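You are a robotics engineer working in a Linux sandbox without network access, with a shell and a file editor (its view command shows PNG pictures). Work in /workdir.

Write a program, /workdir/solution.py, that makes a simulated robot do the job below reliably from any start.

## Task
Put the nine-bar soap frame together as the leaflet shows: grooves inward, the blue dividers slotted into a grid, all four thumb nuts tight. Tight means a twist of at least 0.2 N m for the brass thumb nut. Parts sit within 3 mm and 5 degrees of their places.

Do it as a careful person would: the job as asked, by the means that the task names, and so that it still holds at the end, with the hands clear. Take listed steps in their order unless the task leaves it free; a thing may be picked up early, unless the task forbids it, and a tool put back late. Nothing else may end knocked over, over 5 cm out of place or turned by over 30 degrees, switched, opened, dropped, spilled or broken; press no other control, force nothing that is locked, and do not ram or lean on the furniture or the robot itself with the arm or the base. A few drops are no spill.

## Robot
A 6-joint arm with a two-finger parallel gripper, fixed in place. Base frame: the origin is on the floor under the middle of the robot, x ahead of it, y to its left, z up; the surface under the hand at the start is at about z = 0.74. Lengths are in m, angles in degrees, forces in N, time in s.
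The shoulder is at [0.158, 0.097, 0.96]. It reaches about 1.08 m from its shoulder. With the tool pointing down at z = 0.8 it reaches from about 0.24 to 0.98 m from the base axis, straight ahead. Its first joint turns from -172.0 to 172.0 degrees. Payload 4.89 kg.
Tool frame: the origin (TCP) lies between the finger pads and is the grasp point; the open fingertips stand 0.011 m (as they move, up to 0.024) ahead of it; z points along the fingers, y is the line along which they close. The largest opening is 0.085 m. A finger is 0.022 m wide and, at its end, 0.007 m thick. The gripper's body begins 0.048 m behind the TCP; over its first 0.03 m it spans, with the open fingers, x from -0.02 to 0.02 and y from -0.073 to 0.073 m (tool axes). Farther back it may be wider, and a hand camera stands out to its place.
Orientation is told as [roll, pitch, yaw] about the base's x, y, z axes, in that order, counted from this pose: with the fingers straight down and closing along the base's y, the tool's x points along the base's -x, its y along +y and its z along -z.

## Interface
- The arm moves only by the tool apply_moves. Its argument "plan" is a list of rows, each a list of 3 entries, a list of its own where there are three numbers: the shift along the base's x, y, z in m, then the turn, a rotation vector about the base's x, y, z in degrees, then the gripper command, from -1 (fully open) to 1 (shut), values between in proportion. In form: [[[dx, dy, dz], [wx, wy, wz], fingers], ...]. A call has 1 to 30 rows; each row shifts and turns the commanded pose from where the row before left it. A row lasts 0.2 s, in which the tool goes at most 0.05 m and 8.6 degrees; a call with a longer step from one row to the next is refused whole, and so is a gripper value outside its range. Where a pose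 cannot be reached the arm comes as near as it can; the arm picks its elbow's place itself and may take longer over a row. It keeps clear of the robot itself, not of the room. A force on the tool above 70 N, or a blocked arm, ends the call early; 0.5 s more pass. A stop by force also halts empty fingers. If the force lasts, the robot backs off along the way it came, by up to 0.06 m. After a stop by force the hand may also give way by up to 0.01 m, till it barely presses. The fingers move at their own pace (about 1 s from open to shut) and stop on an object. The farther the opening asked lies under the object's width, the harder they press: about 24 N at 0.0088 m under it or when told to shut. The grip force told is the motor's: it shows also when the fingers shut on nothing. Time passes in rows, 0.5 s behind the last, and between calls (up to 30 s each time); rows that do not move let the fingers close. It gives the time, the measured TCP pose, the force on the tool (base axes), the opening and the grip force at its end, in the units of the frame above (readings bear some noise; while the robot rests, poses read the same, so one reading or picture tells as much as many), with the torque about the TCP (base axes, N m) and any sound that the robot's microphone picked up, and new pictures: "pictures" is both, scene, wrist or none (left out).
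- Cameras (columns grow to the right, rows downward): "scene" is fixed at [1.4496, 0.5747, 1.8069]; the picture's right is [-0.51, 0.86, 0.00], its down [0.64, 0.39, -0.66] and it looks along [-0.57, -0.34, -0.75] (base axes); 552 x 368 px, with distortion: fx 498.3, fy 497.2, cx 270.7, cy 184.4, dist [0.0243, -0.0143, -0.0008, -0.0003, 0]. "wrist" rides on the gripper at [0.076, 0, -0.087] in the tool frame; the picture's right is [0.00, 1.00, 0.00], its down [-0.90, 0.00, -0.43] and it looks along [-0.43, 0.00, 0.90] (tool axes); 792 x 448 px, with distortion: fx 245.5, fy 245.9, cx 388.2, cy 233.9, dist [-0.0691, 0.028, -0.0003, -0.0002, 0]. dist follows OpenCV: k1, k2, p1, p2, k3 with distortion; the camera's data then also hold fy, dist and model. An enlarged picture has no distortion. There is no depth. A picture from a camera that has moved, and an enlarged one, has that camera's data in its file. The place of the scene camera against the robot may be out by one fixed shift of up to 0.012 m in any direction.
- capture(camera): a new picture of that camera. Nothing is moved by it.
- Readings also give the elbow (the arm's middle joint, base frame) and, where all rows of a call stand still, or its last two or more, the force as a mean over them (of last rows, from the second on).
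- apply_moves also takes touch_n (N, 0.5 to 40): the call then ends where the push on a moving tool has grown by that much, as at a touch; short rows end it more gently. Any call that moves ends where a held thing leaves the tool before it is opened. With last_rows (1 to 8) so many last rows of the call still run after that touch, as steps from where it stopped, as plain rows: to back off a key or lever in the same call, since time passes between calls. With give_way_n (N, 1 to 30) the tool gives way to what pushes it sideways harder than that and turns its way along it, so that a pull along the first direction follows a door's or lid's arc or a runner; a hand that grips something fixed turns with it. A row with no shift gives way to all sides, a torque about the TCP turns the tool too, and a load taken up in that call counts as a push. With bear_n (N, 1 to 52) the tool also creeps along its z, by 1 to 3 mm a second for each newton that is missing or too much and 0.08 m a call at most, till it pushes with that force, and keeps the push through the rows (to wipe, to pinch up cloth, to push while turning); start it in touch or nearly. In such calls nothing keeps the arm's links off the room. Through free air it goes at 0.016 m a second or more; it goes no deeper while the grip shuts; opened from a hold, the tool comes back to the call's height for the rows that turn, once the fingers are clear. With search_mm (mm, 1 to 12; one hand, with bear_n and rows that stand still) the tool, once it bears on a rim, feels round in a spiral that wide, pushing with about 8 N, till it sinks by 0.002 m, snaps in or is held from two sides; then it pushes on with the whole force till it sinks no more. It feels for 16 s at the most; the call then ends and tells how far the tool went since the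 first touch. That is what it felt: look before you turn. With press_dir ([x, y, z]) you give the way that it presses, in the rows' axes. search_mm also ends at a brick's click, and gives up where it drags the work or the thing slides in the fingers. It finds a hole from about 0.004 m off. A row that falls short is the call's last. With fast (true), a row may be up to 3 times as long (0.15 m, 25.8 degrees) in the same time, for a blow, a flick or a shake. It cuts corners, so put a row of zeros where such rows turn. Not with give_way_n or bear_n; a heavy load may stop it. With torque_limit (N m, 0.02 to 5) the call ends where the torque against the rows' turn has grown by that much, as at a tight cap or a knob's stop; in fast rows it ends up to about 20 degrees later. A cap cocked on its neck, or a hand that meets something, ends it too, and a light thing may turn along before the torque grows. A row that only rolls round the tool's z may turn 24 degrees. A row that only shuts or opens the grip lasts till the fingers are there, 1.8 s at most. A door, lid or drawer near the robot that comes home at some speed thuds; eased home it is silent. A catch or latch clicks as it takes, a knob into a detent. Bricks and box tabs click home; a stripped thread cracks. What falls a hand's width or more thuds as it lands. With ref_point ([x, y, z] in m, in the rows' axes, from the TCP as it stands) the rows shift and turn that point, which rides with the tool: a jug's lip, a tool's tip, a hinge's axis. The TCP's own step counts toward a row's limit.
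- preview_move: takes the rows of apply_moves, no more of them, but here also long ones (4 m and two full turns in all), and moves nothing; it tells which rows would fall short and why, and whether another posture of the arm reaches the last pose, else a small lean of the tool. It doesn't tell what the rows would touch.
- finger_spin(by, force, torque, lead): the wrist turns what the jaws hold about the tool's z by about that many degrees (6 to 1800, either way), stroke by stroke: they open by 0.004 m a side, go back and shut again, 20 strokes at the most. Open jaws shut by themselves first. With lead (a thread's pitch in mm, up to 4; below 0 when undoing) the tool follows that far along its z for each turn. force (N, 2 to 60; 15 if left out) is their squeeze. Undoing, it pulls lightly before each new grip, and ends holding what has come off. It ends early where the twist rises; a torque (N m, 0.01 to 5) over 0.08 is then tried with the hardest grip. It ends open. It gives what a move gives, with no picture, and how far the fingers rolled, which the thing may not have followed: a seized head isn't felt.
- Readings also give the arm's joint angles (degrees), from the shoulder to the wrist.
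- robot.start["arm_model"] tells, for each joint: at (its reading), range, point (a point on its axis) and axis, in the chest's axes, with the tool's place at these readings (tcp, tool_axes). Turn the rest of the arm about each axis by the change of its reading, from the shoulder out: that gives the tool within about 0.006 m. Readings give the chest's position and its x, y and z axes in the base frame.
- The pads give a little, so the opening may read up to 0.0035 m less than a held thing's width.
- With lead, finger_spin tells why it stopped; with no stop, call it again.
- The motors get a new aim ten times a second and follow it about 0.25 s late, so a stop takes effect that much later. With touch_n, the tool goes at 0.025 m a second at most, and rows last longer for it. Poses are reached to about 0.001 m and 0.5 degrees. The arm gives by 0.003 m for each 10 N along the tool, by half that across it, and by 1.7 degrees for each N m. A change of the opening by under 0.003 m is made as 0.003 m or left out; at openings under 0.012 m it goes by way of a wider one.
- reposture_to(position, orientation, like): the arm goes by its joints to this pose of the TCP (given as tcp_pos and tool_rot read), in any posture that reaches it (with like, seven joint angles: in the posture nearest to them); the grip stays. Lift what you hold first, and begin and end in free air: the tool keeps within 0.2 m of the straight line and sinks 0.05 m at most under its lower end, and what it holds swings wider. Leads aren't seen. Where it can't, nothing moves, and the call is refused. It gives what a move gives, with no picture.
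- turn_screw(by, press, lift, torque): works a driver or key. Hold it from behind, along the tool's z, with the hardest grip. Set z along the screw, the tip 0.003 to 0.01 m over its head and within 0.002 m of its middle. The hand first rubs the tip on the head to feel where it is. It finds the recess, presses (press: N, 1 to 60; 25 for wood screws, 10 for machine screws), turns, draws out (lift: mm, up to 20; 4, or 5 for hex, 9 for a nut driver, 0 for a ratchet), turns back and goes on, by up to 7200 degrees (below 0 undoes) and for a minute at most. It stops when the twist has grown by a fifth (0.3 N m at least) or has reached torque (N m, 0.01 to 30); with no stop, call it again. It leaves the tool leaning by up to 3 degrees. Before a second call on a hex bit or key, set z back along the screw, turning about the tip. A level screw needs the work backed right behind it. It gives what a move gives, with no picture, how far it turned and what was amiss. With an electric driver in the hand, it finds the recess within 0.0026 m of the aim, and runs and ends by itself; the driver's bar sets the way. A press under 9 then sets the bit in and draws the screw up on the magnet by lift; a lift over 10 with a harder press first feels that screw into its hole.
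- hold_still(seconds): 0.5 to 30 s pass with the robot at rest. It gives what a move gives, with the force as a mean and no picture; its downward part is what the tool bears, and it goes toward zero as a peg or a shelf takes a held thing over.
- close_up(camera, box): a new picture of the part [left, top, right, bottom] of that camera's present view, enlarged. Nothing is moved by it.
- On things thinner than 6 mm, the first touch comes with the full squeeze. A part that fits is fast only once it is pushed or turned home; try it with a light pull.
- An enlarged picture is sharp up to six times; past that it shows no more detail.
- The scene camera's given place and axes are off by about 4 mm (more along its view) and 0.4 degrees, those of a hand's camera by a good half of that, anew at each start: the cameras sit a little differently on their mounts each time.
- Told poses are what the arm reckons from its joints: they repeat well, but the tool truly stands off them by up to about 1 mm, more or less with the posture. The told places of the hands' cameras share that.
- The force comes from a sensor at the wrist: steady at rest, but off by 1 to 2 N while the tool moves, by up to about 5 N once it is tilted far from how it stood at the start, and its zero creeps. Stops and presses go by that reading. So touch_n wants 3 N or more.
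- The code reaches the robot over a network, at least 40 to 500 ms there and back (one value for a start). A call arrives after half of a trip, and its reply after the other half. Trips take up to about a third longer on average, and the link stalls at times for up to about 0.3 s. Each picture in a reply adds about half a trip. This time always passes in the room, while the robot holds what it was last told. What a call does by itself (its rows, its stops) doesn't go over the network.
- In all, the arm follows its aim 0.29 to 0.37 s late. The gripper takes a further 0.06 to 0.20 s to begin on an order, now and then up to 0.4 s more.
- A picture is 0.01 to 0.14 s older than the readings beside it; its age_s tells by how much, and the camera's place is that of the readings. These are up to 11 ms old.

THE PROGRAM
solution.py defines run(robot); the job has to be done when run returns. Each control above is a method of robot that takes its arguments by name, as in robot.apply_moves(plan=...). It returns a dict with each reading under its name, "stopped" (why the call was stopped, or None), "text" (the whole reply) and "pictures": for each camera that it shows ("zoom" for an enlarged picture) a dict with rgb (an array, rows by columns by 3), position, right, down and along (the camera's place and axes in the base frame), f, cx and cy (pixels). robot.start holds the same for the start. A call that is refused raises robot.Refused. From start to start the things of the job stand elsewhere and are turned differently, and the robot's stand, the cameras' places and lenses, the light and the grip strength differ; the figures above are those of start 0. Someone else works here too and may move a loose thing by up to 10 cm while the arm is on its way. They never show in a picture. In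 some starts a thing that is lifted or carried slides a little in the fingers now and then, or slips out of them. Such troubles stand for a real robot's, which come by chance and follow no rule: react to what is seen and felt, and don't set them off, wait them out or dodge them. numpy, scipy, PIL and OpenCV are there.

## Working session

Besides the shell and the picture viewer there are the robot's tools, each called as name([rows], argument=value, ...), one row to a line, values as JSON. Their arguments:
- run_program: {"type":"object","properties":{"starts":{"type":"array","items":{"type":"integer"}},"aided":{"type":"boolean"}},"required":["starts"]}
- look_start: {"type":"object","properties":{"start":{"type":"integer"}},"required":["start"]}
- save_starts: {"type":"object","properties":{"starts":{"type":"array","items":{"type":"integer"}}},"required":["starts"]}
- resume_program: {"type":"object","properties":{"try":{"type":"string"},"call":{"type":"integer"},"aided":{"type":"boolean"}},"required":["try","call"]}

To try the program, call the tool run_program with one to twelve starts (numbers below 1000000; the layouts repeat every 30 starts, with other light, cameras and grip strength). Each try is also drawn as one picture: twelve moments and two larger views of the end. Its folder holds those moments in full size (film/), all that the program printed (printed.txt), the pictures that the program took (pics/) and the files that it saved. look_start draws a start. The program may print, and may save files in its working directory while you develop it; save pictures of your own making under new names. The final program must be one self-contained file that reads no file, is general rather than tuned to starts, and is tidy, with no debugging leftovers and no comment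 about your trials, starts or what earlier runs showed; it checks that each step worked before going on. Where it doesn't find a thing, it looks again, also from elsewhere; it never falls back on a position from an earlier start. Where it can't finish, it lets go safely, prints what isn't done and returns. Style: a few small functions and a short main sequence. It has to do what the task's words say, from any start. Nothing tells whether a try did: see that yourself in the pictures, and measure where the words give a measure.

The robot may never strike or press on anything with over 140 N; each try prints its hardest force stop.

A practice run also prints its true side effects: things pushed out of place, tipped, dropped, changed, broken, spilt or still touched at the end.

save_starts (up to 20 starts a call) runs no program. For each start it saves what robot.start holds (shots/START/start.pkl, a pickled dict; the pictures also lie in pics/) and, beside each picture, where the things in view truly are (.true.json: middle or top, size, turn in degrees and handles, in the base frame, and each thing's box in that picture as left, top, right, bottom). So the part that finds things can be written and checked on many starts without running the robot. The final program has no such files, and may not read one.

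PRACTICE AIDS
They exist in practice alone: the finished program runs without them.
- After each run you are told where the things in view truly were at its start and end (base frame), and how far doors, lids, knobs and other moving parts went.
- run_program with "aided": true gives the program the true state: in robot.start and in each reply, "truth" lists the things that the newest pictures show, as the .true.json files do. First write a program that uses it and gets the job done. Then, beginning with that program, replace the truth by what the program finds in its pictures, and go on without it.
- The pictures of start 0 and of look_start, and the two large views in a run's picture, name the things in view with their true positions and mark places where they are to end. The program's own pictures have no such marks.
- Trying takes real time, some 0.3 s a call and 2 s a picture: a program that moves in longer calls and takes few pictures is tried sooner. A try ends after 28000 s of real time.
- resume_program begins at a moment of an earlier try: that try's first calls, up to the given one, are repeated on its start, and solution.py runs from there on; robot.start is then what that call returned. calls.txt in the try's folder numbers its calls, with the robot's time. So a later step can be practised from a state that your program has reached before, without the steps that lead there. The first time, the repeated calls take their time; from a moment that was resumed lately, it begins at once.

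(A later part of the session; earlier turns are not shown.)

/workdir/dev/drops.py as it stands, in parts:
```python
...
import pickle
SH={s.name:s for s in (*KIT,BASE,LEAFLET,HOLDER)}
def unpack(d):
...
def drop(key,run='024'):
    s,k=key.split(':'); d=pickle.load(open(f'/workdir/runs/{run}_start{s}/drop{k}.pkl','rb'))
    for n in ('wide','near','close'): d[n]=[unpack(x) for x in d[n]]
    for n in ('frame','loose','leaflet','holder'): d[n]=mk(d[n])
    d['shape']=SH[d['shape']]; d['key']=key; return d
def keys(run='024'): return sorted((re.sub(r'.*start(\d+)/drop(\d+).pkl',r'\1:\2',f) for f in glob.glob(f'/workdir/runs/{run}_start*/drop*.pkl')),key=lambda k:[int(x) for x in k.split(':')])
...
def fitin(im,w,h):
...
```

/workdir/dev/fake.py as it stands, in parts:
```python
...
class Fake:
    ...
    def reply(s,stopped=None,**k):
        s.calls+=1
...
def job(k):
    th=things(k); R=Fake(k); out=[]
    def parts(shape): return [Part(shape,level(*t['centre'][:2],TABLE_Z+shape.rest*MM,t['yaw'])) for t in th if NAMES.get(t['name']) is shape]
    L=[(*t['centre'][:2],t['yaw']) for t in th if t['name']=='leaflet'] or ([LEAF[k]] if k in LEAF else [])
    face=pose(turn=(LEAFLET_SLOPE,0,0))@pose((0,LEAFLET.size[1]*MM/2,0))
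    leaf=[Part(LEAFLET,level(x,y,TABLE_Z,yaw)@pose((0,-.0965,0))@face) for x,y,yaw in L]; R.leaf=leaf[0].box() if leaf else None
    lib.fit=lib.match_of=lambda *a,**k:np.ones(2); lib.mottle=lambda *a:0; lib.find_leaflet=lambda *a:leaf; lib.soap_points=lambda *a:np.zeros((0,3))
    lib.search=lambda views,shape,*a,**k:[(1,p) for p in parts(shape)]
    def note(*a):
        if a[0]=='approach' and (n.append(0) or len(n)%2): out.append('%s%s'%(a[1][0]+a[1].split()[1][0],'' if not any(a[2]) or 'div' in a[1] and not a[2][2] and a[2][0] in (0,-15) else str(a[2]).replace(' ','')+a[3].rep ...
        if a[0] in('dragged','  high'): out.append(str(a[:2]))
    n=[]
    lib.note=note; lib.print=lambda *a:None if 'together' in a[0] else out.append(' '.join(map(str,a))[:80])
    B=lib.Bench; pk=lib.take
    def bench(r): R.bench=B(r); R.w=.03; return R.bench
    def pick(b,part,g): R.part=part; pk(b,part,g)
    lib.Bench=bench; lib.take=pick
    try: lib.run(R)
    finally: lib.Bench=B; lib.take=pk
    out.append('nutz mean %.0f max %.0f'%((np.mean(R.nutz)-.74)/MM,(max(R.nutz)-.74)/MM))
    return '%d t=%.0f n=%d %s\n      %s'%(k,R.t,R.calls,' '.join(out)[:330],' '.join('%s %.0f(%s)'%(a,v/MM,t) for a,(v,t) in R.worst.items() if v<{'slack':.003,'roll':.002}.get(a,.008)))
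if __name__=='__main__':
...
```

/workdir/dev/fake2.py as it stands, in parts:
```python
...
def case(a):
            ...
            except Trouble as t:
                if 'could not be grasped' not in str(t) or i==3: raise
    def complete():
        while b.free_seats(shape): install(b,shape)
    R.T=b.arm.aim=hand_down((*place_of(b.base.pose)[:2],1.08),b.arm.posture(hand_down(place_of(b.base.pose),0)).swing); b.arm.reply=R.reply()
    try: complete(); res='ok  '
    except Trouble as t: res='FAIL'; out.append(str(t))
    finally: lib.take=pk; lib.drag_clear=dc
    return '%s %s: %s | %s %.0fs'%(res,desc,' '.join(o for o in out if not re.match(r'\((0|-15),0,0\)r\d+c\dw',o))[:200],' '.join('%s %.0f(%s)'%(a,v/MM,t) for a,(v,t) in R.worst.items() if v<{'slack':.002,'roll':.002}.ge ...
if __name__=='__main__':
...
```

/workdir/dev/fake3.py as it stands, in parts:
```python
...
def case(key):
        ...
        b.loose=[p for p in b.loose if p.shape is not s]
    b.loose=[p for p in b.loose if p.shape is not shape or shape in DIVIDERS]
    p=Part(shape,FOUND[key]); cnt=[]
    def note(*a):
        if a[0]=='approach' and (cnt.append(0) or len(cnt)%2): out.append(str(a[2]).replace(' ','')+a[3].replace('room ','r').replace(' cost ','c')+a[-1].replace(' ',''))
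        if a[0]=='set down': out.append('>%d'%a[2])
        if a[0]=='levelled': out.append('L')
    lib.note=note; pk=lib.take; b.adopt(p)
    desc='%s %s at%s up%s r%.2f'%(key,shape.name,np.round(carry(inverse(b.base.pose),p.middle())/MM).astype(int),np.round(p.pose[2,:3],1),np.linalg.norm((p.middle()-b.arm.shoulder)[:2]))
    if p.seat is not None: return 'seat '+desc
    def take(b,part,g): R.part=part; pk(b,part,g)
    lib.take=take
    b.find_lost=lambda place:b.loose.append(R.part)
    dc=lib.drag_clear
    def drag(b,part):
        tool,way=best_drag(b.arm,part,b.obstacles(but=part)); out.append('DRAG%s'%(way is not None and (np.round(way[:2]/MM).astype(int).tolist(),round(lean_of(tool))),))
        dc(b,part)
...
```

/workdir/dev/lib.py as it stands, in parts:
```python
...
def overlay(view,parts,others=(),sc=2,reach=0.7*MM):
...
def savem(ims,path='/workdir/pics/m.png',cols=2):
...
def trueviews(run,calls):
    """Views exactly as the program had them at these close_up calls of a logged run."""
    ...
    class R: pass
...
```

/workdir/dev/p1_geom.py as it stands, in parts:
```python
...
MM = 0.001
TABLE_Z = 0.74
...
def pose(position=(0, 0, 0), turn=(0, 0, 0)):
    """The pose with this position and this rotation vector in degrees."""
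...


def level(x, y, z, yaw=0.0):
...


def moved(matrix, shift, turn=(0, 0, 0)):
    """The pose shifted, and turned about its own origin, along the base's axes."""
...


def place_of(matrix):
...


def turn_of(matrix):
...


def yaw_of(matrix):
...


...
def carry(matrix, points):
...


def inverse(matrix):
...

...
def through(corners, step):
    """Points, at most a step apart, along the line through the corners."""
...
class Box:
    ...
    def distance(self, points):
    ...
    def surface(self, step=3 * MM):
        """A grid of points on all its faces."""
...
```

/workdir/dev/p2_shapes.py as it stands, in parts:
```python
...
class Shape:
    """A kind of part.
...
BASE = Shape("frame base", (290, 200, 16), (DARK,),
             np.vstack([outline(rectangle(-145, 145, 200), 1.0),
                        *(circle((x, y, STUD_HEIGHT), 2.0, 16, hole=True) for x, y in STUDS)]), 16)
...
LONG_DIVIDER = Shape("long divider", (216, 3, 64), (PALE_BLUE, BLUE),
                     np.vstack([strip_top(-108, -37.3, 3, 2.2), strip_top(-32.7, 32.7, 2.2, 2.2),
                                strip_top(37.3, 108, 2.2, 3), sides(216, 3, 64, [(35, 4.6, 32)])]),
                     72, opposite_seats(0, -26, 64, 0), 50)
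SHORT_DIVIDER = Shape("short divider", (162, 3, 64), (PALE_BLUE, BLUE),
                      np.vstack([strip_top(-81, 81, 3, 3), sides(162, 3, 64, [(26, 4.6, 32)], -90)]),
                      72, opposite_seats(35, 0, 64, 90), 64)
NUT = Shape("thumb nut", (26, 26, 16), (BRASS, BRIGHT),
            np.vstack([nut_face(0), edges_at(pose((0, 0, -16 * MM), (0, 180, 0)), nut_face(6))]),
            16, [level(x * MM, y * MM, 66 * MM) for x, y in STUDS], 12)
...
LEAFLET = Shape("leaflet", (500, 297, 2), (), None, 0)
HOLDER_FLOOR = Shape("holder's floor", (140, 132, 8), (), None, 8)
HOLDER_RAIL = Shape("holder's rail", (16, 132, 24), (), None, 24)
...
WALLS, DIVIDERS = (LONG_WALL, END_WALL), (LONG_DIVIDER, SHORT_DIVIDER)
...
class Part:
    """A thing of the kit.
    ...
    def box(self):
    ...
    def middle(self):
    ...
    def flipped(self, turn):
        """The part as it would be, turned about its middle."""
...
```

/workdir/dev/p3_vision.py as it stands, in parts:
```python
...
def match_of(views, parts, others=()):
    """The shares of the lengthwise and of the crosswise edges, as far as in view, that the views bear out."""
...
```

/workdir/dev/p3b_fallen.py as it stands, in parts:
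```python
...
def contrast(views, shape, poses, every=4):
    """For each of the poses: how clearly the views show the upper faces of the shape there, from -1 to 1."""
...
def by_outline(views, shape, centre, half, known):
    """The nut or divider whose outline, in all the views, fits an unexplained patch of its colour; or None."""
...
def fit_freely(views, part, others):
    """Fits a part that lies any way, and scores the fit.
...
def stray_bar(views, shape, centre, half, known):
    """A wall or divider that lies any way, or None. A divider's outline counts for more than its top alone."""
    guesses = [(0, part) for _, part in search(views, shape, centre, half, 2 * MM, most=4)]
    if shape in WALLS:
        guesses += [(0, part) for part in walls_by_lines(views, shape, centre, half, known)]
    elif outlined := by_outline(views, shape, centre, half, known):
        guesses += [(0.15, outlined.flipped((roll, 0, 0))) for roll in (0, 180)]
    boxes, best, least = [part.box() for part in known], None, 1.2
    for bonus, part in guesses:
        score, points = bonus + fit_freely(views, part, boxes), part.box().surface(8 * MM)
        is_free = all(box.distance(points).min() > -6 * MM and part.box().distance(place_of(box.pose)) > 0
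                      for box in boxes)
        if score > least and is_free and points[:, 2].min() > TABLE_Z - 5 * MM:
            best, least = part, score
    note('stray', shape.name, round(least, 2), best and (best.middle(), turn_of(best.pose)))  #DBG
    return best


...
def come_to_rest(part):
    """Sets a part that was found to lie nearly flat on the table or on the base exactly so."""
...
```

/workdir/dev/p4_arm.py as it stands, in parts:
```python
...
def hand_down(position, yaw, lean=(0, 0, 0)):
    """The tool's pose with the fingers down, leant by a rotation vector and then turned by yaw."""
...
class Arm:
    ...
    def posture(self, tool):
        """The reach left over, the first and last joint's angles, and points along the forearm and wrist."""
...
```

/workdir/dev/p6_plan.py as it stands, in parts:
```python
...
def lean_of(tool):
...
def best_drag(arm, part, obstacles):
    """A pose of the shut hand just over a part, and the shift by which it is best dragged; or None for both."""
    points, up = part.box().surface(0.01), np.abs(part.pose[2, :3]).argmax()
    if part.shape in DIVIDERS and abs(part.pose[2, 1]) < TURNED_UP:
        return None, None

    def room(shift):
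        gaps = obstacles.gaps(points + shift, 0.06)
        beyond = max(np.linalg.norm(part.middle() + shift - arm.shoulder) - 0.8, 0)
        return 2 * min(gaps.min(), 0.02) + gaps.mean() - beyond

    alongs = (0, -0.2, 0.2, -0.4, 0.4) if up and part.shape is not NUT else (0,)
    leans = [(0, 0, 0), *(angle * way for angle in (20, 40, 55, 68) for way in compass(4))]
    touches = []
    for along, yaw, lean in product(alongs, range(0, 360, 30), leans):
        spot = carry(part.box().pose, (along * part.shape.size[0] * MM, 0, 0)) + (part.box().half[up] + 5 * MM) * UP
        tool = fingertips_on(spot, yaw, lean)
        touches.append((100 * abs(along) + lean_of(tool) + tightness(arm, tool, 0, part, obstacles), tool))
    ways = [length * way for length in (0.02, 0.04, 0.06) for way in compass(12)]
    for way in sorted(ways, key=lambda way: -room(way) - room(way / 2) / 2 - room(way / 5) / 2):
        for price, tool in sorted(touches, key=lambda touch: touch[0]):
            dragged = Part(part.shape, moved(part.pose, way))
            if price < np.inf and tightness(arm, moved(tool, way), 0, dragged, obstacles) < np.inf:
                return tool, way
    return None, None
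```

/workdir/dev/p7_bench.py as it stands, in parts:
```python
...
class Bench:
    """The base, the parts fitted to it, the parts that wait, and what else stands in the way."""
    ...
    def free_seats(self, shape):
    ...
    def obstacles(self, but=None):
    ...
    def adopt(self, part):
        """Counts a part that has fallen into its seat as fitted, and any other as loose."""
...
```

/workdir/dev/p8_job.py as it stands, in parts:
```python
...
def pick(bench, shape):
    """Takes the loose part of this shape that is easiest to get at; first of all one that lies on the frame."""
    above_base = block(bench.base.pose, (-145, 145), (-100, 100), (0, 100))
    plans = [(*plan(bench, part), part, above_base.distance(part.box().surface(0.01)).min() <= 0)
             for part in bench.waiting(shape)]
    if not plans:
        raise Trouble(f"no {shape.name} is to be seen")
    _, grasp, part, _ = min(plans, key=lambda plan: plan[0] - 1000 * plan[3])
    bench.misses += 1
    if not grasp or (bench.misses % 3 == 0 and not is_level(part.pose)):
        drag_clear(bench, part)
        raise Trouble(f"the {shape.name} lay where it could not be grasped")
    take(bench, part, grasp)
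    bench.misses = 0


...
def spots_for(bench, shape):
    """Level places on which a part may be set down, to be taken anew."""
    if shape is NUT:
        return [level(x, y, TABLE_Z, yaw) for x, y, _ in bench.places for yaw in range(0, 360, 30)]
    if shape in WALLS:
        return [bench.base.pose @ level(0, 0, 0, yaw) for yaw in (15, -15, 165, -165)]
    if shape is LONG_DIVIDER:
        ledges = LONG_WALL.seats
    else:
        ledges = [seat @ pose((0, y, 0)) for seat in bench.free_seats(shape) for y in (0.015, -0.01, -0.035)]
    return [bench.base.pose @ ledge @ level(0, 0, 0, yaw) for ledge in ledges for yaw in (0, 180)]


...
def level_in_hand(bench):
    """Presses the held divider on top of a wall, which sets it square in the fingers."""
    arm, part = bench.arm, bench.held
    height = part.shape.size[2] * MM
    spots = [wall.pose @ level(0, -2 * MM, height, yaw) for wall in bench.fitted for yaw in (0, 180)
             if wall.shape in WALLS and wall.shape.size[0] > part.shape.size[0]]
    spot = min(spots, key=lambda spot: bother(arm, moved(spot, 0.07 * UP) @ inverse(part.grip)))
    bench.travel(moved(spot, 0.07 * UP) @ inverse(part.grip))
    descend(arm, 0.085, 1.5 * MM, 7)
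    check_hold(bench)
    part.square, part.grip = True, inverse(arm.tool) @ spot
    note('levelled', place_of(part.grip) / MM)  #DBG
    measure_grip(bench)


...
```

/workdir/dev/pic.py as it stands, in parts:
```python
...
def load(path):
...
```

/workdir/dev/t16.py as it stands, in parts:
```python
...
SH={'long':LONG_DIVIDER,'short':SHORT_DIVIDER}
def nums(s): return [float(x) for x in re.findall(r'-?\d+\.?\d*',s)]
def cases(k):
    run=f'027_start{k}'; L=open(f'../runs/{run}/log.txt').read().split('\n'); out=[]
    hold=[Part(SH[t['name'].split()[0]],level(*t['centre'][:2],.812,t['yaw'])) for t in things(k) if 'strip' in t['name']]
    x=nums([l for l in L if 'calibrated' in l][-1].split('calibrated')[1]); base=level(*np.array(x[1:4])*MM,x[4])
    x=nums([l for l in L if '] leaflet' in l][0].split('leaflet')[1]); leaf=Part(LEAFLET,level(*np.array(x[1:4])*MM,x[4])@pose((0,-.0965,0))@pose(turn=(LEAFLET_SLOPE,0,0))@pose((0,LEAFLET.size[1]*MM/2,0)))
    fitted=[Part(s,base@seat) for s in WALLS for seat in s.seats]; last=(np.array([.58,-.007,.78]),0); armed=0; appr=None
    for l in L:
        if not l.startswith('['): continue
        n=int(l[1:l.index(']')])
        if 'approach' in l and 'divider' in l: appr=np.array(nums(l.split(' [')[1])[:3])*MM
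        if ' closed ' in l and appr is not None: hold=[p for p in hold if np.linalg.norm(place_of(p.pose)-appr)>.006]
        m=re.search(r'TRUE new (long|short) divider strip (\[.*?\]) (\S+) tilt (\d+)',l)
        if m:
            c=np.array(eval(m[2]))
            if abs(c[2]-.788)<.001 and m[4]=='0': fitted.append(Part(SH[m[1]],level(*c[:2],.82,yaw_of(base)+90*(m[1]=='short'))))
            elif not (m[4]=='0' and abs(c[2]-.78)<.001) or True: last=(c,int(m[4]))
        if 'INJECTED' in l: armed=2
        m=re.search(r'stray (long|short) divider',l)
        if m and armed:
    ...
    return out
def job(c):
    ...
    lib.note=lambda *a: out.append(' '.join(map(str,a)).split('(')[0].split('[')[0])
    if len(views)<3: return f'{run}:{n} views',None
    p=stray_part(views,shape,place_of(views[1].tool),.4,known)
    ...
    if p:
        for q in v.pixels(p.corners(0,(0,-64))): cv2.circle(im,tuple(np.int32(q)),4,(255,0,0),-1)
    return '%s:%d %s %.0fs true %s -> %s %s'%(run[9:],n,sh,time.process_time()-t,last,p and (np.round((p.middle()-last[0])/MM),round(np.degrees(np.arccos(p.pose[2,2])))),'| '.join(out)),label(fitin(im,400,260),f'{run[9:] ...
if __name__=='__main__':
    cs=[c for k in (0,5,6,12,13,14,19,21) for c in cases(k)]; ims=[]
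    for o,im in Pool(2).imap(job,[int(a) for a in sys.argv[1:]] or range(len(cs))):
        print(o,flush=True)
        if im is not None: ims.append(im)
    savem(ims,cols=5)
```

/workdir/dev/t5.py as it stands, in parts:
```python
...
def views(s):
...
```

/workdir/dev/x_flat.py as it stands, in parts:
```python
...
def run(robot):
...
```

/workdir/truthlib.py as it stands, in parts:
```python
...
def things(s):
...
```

```bash
cd /workdir/dev; python3 - <<'E'
def sub(f,a,b):
    s=open(f).read(); assert s.count(a)==1,(f,a,s.count(a)); open(f,'w').write(s.replace(a,b))
sub('drops.py',"SH={s.name","HOLDER=Shape('divider holder',(140,132,24),(),None,24)\ndef holder_parts(T): return [Part(s,level(*T[:2,3],TABLE_Z,yaw_of(T))@pose((a*MM,0,s.rest*MM))) for s,a in ((HOLDER_FLOOR,0),(HOLDER_RAIL,-56),(HOLDER_RAIL,56))]\nSH={s.name")
sub('drops.py',"    d['shape']=SH","    d['holder']=holder_parts(d['holder'][0].pose) if d['holder'] else []\n    d['shape']=SH")
sub('t16.py',"    if len(views)<3: return f'{run}:{n} views',None","    if len(views)<3: return f'{run}:{n} views',None,None")
sub('t16.py',"f'{run[9:]}:{n}')\n","f'{run[9:]}:{n}'),p and (int(run[9:]),n,sh,p.pose,[(q.shape.name,q.pose) for q in known])\n")
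sub('t16.py',"    for o,im in Pool","    res=[]\n    for o,im,r in Pool")
sub('t16.py',"        if im is not None: ims.append(im)\n","        if im is not None: ims.append(im)\n        if r: res.append(r)\n    pickle.dump(res,open('found027.pkl','wb'))\n")
E
export OMP_NUM_THREADS=1 OPENBLAS_NUM_THREADS=1; time python3 t16.py | cut -c1-200
```

```text
0:159 long 5s true (array([0.65, 0.09, 0.79]), 90) -> (array([-0.,  1.,  1.]), 89) outline 17 | stray long divider 1.92 
0:165 long 5s true (array([0.65, 0.09, 0.79]), 90) -> (array([-0.,  1.,  1.]), 89) outline 44 | stray long divider 1.97 
0:263 short 4s true (array([0.67, 0.07, 0.83]), 17) -> (array([-0.,  1., -0.]), 15) outline 22 | stray short divider 1.76 
0:269 short 4s true (array([0.67, 0.07, 0.83]), 17) -> (array([ 1.,  1., -1.]), 13) outline 159 | stray short divider 1.59 
5:260 long 5s true (array([ 0.58, -0.1 ,  0.76]), 63) -> None outline 52 | stray long divider 1.2 None
5:266 long 5s true (array([ 0.58, -0.1 ,  0.76]), 63) -> (array([-1.,  1.,  0.]), 63) outline 16 | stray long divider 1.63 
6:159 long 5s true (array([ 0.58, -0.01,  0.78]), 0) -> (array([-0.,  0., -0.]), 0) outline 201 | stray long divider 1.64 
6:165 long 5s true (array([ 0.58, -0.01,  0.78]), 0) -> (array([1., 0., 0.]), 1) outline 18 | stray long divider 1.96 
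6:241 short 4s true (array([ 0.57, -0.03,  0.77]), 90) -> (array([0., 0., 1.]), 89) outline 24 | stray short divider 2.0 
6:247 short 4s true (array([ 0.57, -0.03,  0.77]), 90) -> (array([1., 0., 1.]), 90) outline 61 | stray short divider 2.05 
12:160 long 4s true (array([0.58, 0.  , 0.8 ]), 38) -> (array([ 0., -0., -1.]), 38) outline 14 | stray long divider 1.51 
12:166 long 4s true (array([0.58, 0.  , 0.8 ]), 38) -> None outline 20 | stray long divider 1.2 None
13:178 long 5s true (array([ 0.49, -0.05,  0.78]), 0) -> (array([-1.,  1.,  0.]), 2) outline 175 | stray long divider 1.85 
13:184 long 5s true (array([ 0.49, -0.05,  0.78]), 0) -> (array([0., 1., 1.]), 1) outline 176 | stray long divider 1.99 
13:275 short 4s true (array([ 0.54, -0.  ,  0.77]), 7) -> (array([-120.,  -54.,   10.]), 0) outline 34 | stray short divider 1.82 
13:281 short 4s true (array([ 0.54, -0.  ,  0.77]), 7) -> (array([-0., -0.,  1.]), 6) outline 17 | stray short divider 1.96 
14:168 long 5s true (array([0.72, 0.07, 0.79]), 81) -> (array([-1., -0.,  2.]), 82) outline 19 | stray long divider 1.93 
14:174 long 5s true (array([0.72, 0.07, 0.79]), 81) -> (array([-1., -0.,  2.]), 81) outline 46 | stray long divider 2.01 
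19:159 long 5s true (array([0.73, 0.15, 0.79]), 66) -> (array([-0., -0.,  1.]), 67) outline 15 | stray long divider 1.98 
19:165 long 5s true (array([0.73, 0.15, 0.79]), 66) -> (array([ 0., -0.,  1.]), 66) outline 29 | stray long divider 2.04 
19:248 short 4s true (array([0.74, 0.14, 0.76]), 83) -> (array([-0., -0.,  1.]), 84) outline 49 | stray short divider 1.94 
19:254 short 4s true (array([0.74, 0.14, 0.76]), 83) -> (array([-0., -0.,  0.]), 83) outline 64 | stray short divider 2.01 
21:147 long 5s true (array([ 0.41, -0.58,  0.78]), 90) -> (array([0., 0., 1.]), 90) outline 20 | stray long divider 1.92 
21:153 long 5s true (array([ 0.41, -0.58,  0.78]), 90) -> (array([0., 1., 1.]), 90) outline 69 | stray long divider 1.95 
21:303 short 4s true (array([ 0.24, -0.7 ,  0.78]), 109) -> (array([ 0., -0.,  0.]), 108) outline 139 | stray short divider 1.93 
21:309 short 4s true (array([ 0.24, -0.7 ,  0.78]), 109) -> (array([ 0., -0.,  0.]), 107) outline 420 | stray short divider 1.97 
real	1m0.679s
user	1m56.289s
sys	0m1.663s
```

```bash
cd /workdir/dev; cat > t17.py <<'E'
from t16 import *
import t16
cs=[c for k in (0,5,6,12,13,14,19,21) for c in cases(k)]
ims=[]
for c in map(int,sys.argv[1:]):
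    run,n,sh,last,known=cs[c]; shape=SH[sh]; views=trueviews(run,[n-4,n-2,n])
    o=by_outline(views,shape,place_of(views[1].tool),.4,known); boxes=[p.box() for p in known]
    print(run,n,last,o.middle(),turn_of(o.pose))
    for roll in (0,180):
        p=o.flipped((roll,0,0)); s=fit_freely(views,p,boxes); pts=p.box().surface(8*MM)
        print(roll,s,match_of(views,[p],boxes),contrast(views,shape,p.pose[None],1),p.middle(),p.pose[2,:3],min(b.distance(pts).min() for b in boxes),pts[:,2].min())
        for v in views: ims.append(fitin(overlay(v,[p],boxes,sc=1),530,300))
savem(ims,cols=3)
E
python3 t17.py 4 11
```

```text
outline 52 [17.46 94.31  4.99 99.56 99.22 43.79]
027_start5 260 (array([ 0.58, -0.1 ,  0.76]), 63) [ 0.58 -0.1   0.75] [99.56 99.22 43.79]
0 0.9349385125981529 [0.79 0.42] [0.52] [ 0.58 -0.1   0.75] [-0.    0.79 -0.61] 0.020022213338530628 0.7318883482317927
180 1.3493632697496039 [0.65 0.9 ] [0.45] [ 0.58 -0.1   0.75] [ 0.   -0.8   0.61] 0.020510510426535265 0.7315543304372367
outline 20 [  51.85   82.66   42.68  100.72 -132.61  -60.33]
027_start12 166 (array([0.58, 0.  , 0.8 ]), 38) [0.58 0.   0.79] [ 100.72 -132.61  -60.33]
0 0.05512420787561408 [0.] [0.06] [0.58 0.   0.79] [-0.35  0.54 -0.77] -0.0009277510459017937 0.7295881665113026
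180 0.6023397904577114 [0.96 0.42] [0.19] [0.58 0.   0.79] [-0.36 -0.6   0.71] 0.0033937115507075674 0.7324808269973733
```

View /workdir/pics/m.png

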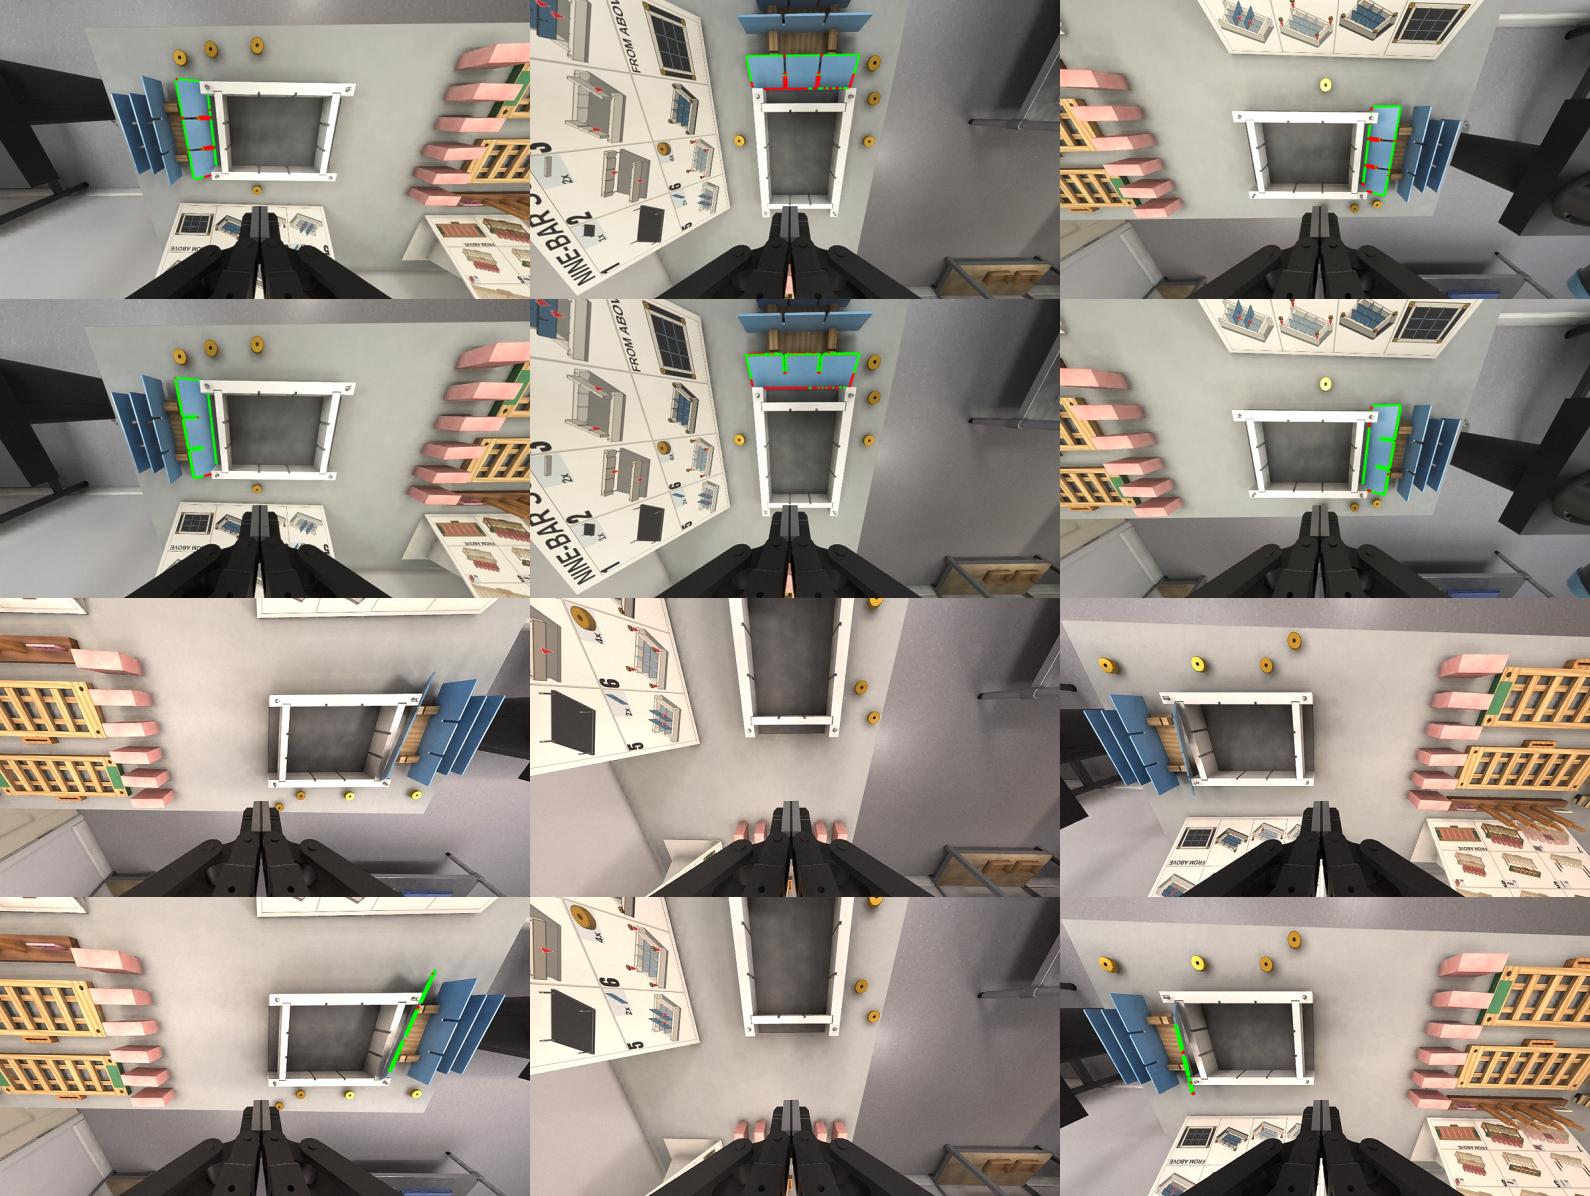

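```bash
cd /workdir/dev; sed -i 's/points\[:, 2\].min() > TABLE_Z - 5 \* MM/points[:, 2].min() > TABLE_Z - 10 * MM/' p3b_fallen.py
cat > fake4.py <<'E'
# dry run of the recoveries of the dividers dropped in run 027 (and 024)
import sys,time; from fake import *; from drops import pickle,holder_parts,SH
from t16 import nums
FOUND={f'{r[0]}:{r[1]}':r for r in pickle.load(open('found027.pkl','rb'))}
KEYS='0:165 0:269 5:266 6:165 6:247 12:160 13:184 13:281 14:174 19:165 19:254 21:153 21:309'.split()
def setup(key):
    k,n,sh,T,known=FOUND[key]; shape={'long':LONG_DIVIDER,'short':SHORT_DIVIDER}[sh]; R=Fake(k); b=R.bench=Bench(R); R.w=.03
    L=open(f'../runs/027_start{k}/log.txt').read().split('\n')
    x=nums([l for l in L if 'calibrated' in l][-1].split('calibrated')[1]); b.base=Part(BASE,level(*np.array(x[1:4])*MM,x[4]))
    for name,P in known:
        p=Part(SH[name],P)
        if p.shape is LEAFLET: b.leaflet=[p]; continue
        for seat in b.free_seats(p.shape):
            if np.linalg.norm(place_of(b.base.pose@seat)-place_of(P))<.01: p.seat=seat; p.pose=b.base.pose@seat
        (b.loose if p.seat is None else b.fitted).append(p)
    if shape is SHORT_DIVIDER:
        b.loose=[p for p in b.loose if p.shape is not LONG_DIVIDER]
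        b.fitted+=[Part(LONG_DIVIDER,b.base.pose@s,seat=s) for s in b.free_seats(LONG_DIVIDER)]
    th=things(k); d=[t for t in th if 'strip' in t['name']]
    b.holder=holder_parts(level(*np.mean([t['centre'] for t in d],axis=0),d[0]['yaw']))
    b.loose+=[Part(NUT,level(*t['centre'][:2],.756)) for t in th if 'nut' in t['name']]
    R.leaf=b.leaflet[0].box(); p=Part(shape,T); come_to_rest(p)
    return R,b,p
def run_case(key,R,b,p):
    out=[]; t0=time.process_time(); shape=p.shape; lib.fit=lib.match_of=lambda *a,**k:np.ones(2); cnt=[]
    def note(*a):
        if a[0]=='approach' and (cnt.append(0) or len(cnt)%2): out.append(str(a[2]).replace(' ','')+a[3].replace('room ','r').replace(' cost ','c')+a[-1].replace(' ',''))
        if a[0]=='set down': out.append('>%d'%a[2])
        if a[0]=='levelled': out.append('L')
    lib.note=note; pk=lib.take; b.adopt(p)
    desc='%s %s at%s up%s r%.2f'%(key,shape.name,np.round(carry(inverse(b.base.pose),p.middle())/MM).astype(int),np.round(p.pose[2,:3],1),np.linalg.norm((p.middle()-b.arm.shoulder)[:2]))
    if p.seat is not None: return 'seat '+desc
    def take(b,part,g): R.part=part; pk(b,part,g)
    lib.take=take; b.find_lost=lambda place:b.loose.append(R.part); dc=lib.drag_clear
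    def drag(b,part):
        tool,way=best_drag(b.arm,part,b.obstacles(but=part)); out.append('DRAG%s'%(way is not None and (np.round((way@b.base.pose[:3,:2])/MM).astype(int).tolist(),round(lean_of(tool))),))
        dc(b,part)
        if way is not None: part.pose=moved(part.pose,way); b.loose.append(part)
    lib.drag_clear=drag
    def install(b,shape):
        for i in range(4):
            try: return lib.install(b,shape)
            except Trouble as t:
                if 'could not be grasped' not in str(t) or i==3: raise
    R.T=b.arm.aim=hand_down((*place_of(b.base.pose)[:2],1.08),b.arm.posture(hand_down(place_of(b.base.pose),0)).swing); b.arm.reply=R.reply()
    try:
        while p.seat is None and b.free_seats(shape): install(b,shape)
        res='ok  '
    except Trouble as t: res='FAIL'; out.append(str(t)[:24])
    finally: lib.take=pk; lib.drag_clear=dc
    return '%s %s: %s | %s %.0fs'%(res,desc,' '.join(o for o in out if not re.match(r'\((0|-15),0,0\)r\d+c\dw',o))[:200],' '.join('%s %.0f(%s)'%(a,v/MM,t) for a,(v,t) in R.worst.items() if v<{'slack':.002,'roll':.002}.get(a,.004)),time.process_time()-t0)
def case(key): return run_case(key,*setup(key))
if __name__=='__main__':
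    for o in Pool(2).imap(case,sys.argv[1:] or KEYS): print(o,flush=True)
E
export OMP_NUM_THREADS=1 OPENBLAS_NUM_THREADS=1; time python3 fake4.py; python3 - <<'E'
import pickle,os
os.chdir('/workdir/dev')
from drops import *
print([k for k in keys() if drop(k)['shape'] in DIVIDERS])
E
```

```text
ok   0:165 long divider at[ 50 -21  36] up[0.3 0.9 0. ] r0.59: (-15,0,18)r20c260w64 >148 (-15,-30,0)r6c46w3 L |  8s
ok   0:269 short divider at[25 -1 72] up[-0.1 -0.2  1. ] r0.61: L |  1s
ok   5:266 long divider at[175   2  -1] up[0.  0.9 0.5] r0.53: (-15,50,0)r2c87w3 L |  3s
ok   6:165 long divider at[-214    7   24] up[-0. -0.  1.] r0.52: L |  1s
ok   6:247 short divider at[-221  -13   10] up[-0. -1.  0.] r0.52: (0,0,-18)r14c263w64 >163 (0,45,0)r5c62w3 L |  11s
ok   12:160 long divider at[-142  -27   42] up[0.3 0.5 0.8] r0.52: (-55,25,0)r6c37w3 L |  1s
ok   13:184 long divider at[203  46  25] up[-0. -0.  1.] r0.43: L |  1s
ok   13:281 short divider at[153  -1  17] up[-0.   0.1  1. ] r0.48: (52,0,0)r7c15w3 L |  1s
ok   14:174 long divider at[-14 -26  35] up[ 0.3 -1.   0.2] r0.66: (-15,0,18)r20c263w64 >148 (-15,30,0)r6c46w3 L |  7s
ok   19:165 long divider at[-149   25   36] up[ 0.3 -0.9  0.4] r0.69: (-55,-50,0)r6c55w3 L |  1s
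ok   19:254 short divider at[-167   28   -1] up[-0.   1.   0.1] r0.70: DRAG([-42, -43], 0) (0,0,18)r7c266w64 >147 (0,45,0)r10c46w3 L |  23s
ok   21:153 long divider at[-5 -2 28] up[-0.2 -1.   0. ] r0.68: (-15,0,-18)r20c261w64 >147 (-15,-35,0)r9c47w3 L |  9s
ok   21:309 short divider at[-222    2   23] up[-0.3 -0.9 -0.3] r0.72: (52,0,0)r17c10w3 (-52,45,0)r2c110w3 L | held-loose -1(take short divider) 2s
['9:0', '9:1', '9:2', '18:0', '18:1', '27:0', '27:1', '27:2', '27:3']
real	0m41.806s
user	1m10.137s
sys	0m0.130s
```

```bash
cd /workdir/dev; python3 - <<'E'
def sub(f,a,b):
    s=open(f).read(); assert s.count(a)==1,(f,a,s.count(a)); open(f,'w').write(s.replace(a,b))
sub('p6_plan.py','''    def room(shift):
        gaps = obstacles.gaps(points + shift, 0.06)
        beyond = max(np.linalg.norm(part.middle() + shift - arm.shoulder) - 0.8, 0)
        return 2 * min(gaps.min(), 0.02) + gaps.mean() - beyond
''','''    upper = points[(points - part.middle()) @ part.pose[:3, up] * part.pose[2, up] > 0]
    untouched = upper[obstacles.gaps(upper, 0.01) > 2.5 * MM]

    def room(shift):
        gaps, middle = obstacles.gaps(points + shift, 0.06), part.middle() + shift
        too_far = (max(np.linalg.norm(middle - arm.shoulder) - 0.8, 0)
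                   + max(np.linalg.norm(middle - place_of(obstacles.base.pose)) - 0.22, 0))
        return 2 * min(gaps.min(), 0.02) + gaps.mean() - too_far

    def merit(way):
        bumps = max(np.sum(obstacles.gaps(untouched + shift, 0.01) < 2 * MM) for shift in through([0 * way, way], 2 * MM))
        return room(way) + room(way / 2) / 2 + room(way / 5) / 2 - 0.01 * bumps
''')
sub('p6_plan.py','''key=lambda way: -room(way) - room(way / 2) / 2 - room(way / 5) / 2):''','''key=merit, reverse=True):''')
sub('p6_plan.py','''        return None, None

    upper =''','''        return None, None
    upper =''')
E
export OMP_NUM_THREADS=1 OPENBLAS_NUM_THREADS=1; time python3 fake4.py 19:254 & timeout 550 python3 fake3.py | cut -c1-260; wait
```

```text
ok   19:254 short divider at[-167   28   -1] up[-0.   1.   0.1] r0.70: DRAG([-19, -5], 0) (-52,0,42)r2c340w64 >147 (0,45,0)r10c46w3 L |  21s
ok   0:0 long wall at[-97  28  46] up[ 0.1 -0.   1. ] r0.73: >1 |  1s
ok   0:1 end wall at[101  10   7] up[-0. -1.  0.] r0.54: (0,0,36)r9c145w50 >132 (0,0,-30)r20c31w15 >1 |  21s
ok   0:2 end wall at[255 197  -8] up[ 0.  1. -0.] r0.38: (0,8,-30)r7c152w50 >132 (0,0,-30)r20c31w15 >1 | leafheld 3(take end wall) 34s
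ok   0:3 thumb nut at[197  80  -3] up[-0.  -0.4 -0.9] r0.43: (0,0,35)r4c158w26 >136 (8,0,55)r9c35w26 >44 |  7s
ok   0:4 thumb nut at[165 -53  -1] up[-0.8 -0.6 -0. ] r0.49: DRAG([0, 60], 0) (8,0,25)r2c174w26 >136 (8,0,55)r9c35w26 >44 |  11s
ok   0:5 thumb nut at[129 -57  23] up[-0.  0.  1.] r0.53: (0,0,0)r2c50w26 |  4s
ok   6:0 long wall at[187 -34  -6] up[-0. -1.  0.] r0.92: (0,4,-36)r3c182w50 >132 (0,0,-24)r20c32w20 >1 |  17s
ok   6:1 long wall at[291  -1  -6] up[ 0. -1.  0.] r1.03: DRAG([-60, 0], 40) DRAG([-30, -52], 20) DRAG([0, -20], 20) (0,-8,36)r9c150w50 >132 (0,0,-24)r20c32w20 >1 |  33s
ok   6:2 end wall at[-68  -1   8] up[ 0.  1. -0.] r0.67: (0,0,30)r9c145w50 >133 (0,0,36)r13c32w15 >1 |  19s
ok   6:3 end wall at[-68  -1   8] up[ 0. -1.  0.] r0.67: (0,0,30)r9c145w50 >133 (0,0,-30)r20c32w15 >1 |  20s
FAIL 6:4 thumb nut at[101  11   8] up[ 0. -0.  1.] r0.84: DRAGFalse DRAGFalse DRAGFalse DRAGFalse the thumb nut lay where  |  23s
FAIL 6:5 thumb nut at[126 -14   8] up[0. 0. 1.] r0.86: DRAGFalse DRAGFalse DRAGFalse DRAGFalse the thumb nut lay where  |  20s
FAIL 6:6 thumb nut at[ 62 -24   8] up[-0. -0.  1.] r0.80: DRAGFalse DRAGFalse DRAGFalse DRAGFalse the thumb nut lay where  |  27s
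ok   9:0 long divider at[-197    2   25] up[-0.  0.  1.] r0.56: (-55,0,0)r5c30w3 | held-loose -1(take long divider) 2s
ok   9:1 long divider at[-8 24 59] up[-0.3 -0.   1. ] r0.74: L |  0s
FAIL 9:2 short divider at[-234   -1   25] up[-0. -0.  1.] r0.53: DRAGFalse DRAGFalse DRAGFalse DRAGFalse the short divider lay wh |  5s
ok   9:3 thumb nut at[ 58 123  -8] up[-0.  0.  1.] r0.80: (0,0,-10)r6c10w26 |  2s
ok   9:4 thumb nut at[-159  162   -8] up[-0.  0.  1.] r0.59:  |  1s
ok   9:5 thumb nut at[-106  146   -8] up[-0.  0. -1.] r0.64: (0,0,-30)r9c145w26 >163 (8,0,55)r9c35w26 >43 |  9s
ok   12:0 end wall at[-127   -3   32] up[0.3 0.9 0. ] r0.54: (0,0,48)r16c137w50 >132 (0,0,36)r13c31w15 >1 |  14s
ok   12:1 end wall at[-83 -11  51] up[0.3 0.  0.9] r0.58: >1 |  1s
ok   12:2 thumb nut at[ 50 150  -8] up[-0. -0.  1.] r0.74:  |  1s
ok   16:0 end wall at[-122 -152   -9] up[-0. -1. -0.] r0.78: (30,8,48)r7c157w50 >133 (0,0,-18)r20c31w15 >0 |  17s
ok   16:1 end wall at[-69  -2  49] up[ 0.3 -0.1  0.9] r0.63: >0 |  1s
ok   16:2 thumb nut at[143 143  -8] up[-0. -0. -1.] r0.51: (0,0,-35)r9c145w26 >172 (8,0,55)r9c35w26 >44 |  8s
ok   16:3 thumb nut at[212 -11  -8] up[-0. -0.  1.] r0.68:  |  1s
FAIL 16:4 thumb nut at[-51  49   8] up[0. 0. 1.] r0.57: DRAGFalse DRAGFalse DRAGFalse DRAGFalse the thumb nut lay where  |  28s
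ok   18:0 long divider at[-189  -59   25] up[-0.  0.  1.] r0.85:  |  0s
ok   18:1 short divider at[-182  -87   24] up[-0. -0.  1.] r0.87:  |  0s
ok   18:2 thumb nut at[-49 133  -9] up[-0.  0.  1.] r0.62:  |  1s
ok   18:3 thumb nut at[ 58 118  -9] up[-0. -0. -1.] r0.57: (0,0,-30)r5c157w26 >181 (-8,0,-30)r6c49w26 >39 | hand 4(set_down long wall[ 57. 124.  60.]) 10s
ok   18:4 thumb nut at[ 11 166  -9] up[-0. -0.  1.] r0.56:  |  1s
ok   19:0 long wall at[128  23  25] up[-0.  0.  1.] r0.59:  |  0s
ok   19:1 long wall at[219  48  -6] up[-0. -1.  0.] r0.56: (0,0,48)r9c145w50 >132 (0,0,30)r20c31w20 >0 |  29s
ok   19:2 end wall at[-116  -28    7] up[-0.  1. -0.] r0.72: (0,0,42)r9c145w50 >132 (0,0,36)r13c31w15 >0 |  33s
ok   19:3 end wall at[ 106 -114    5] up[-0.1  1.  -0.2] r0.73: (-45,-8,-30)r3c187w50 >132 (0,0,-30)r20c31w15 >0 |  44s
ok   19:4 thumb nut at[143 135   0] up[-0.7  0.6 -0.3] r0.48: (8,0,30)r8c144w26 >142 (8,0,55)r9c35w26 >45 |  8s
ok   19:5 thumb nut at[-97 119  -8] up[0. 0. 1.] r0.58: (0,0,10)r5c18w26 | held-fitted 3(lower_nut thumb nut) 3s
ok   25:0 end wall at[-251 -111   -9] up[ 0. -1. -0.] r0.47: (-15,4,-30)r6c152w50 >132 (0,0,36)r13c31w15 >1 |  19s
ok   25:1 end wall at[-33 -35   7] up[0. 1. 0.] r0.68: (-45,-8,-30)r4c178w50 >132 (0,0,-30)r20c31w15 >1 |  18s
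ok   25:2 thumb nut at[  93 -151   -4] up[-0.   0.6  0.8] r0.82: (8,0,5)r12c14w26 >43 (0,0,-5)r9c5w26 | hand 3(set_down long wall[230.  17.  30.]) 3s
FAIL 25:3 thumb nut at[-52  61   8] up[-0. -0.  1.] r0.66: DRAG([-17, -10], 20) DRAG([-17, 10], 0) DRAG([17, -10], 0) DRAG([-17, 10], 0) the thumb nut lay where  |  26s
ok   25:4 thumb nut at[ 41 121  -8] up[ 0.  0. -1.] r0.76: (0,0,-30)r5c160w26 >165 (8,0,55)r7c36w26 >44 |  10s
ok   27:0 long divider at[-2 26 58] up[ 0.2 -0.   1. ] r0.75: L |  0s
ok   27:1 long divider at[-199  -11   10] up[ 0. -1.  0.] r0.55: (-15,0,-18)r2c306w64 >148 (-15,35,0)r9c47w3 L |  5s
27:2 not found
ok   27:3 short divider at[-174   13   34] up[ 0.3 -1.   0.1] r0.57: (52,-50,0)r3c85w3 L |  1s
real	0m32.469s
user	0m21.395s
sys	0m0.109s
```

```bash
cd /workdir/dev; python3 - <<'E'
from fake3 import *
d=drop('9:2'); B=inverse(d['frame'][0].pose)
print([(p.shape.name,np.round(carry(B,p.middle())/MM),round(yaw_of(B@p.pose),1)) for p in d['loose']+d['holder'] if p.shape is not NUT])
p=Part(d['shape'],FOUND['9:2']); print(carry(B,p.middle())/MM,yaw_of(B@p.pose),p.pose[2,:3])
savem([fitin(v.image.astype(np.uint8),600,400) for v in d['close']],cols=3)
E
```

```text
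[('short divider', array([-226.,   -3.,   24.]), np.float64(95.9)), ("holder's floor", array([-193.,    1.,  -12.]), np.float64(95.9)), ("holder's rail", array([-187.,  -55.,   -4.]), np.float64(95.9)), ("holder's rail", array([-199.,   56.,   -4.]), np.float64(95.9))]
[-234.39   -0.83   25.08] -86.72001634857442 [-0. -0.  1.]Traceback (most recent call last):
  File "<stdin>", line 5, in <module>
NameError: name 'fitin' is not defined
```

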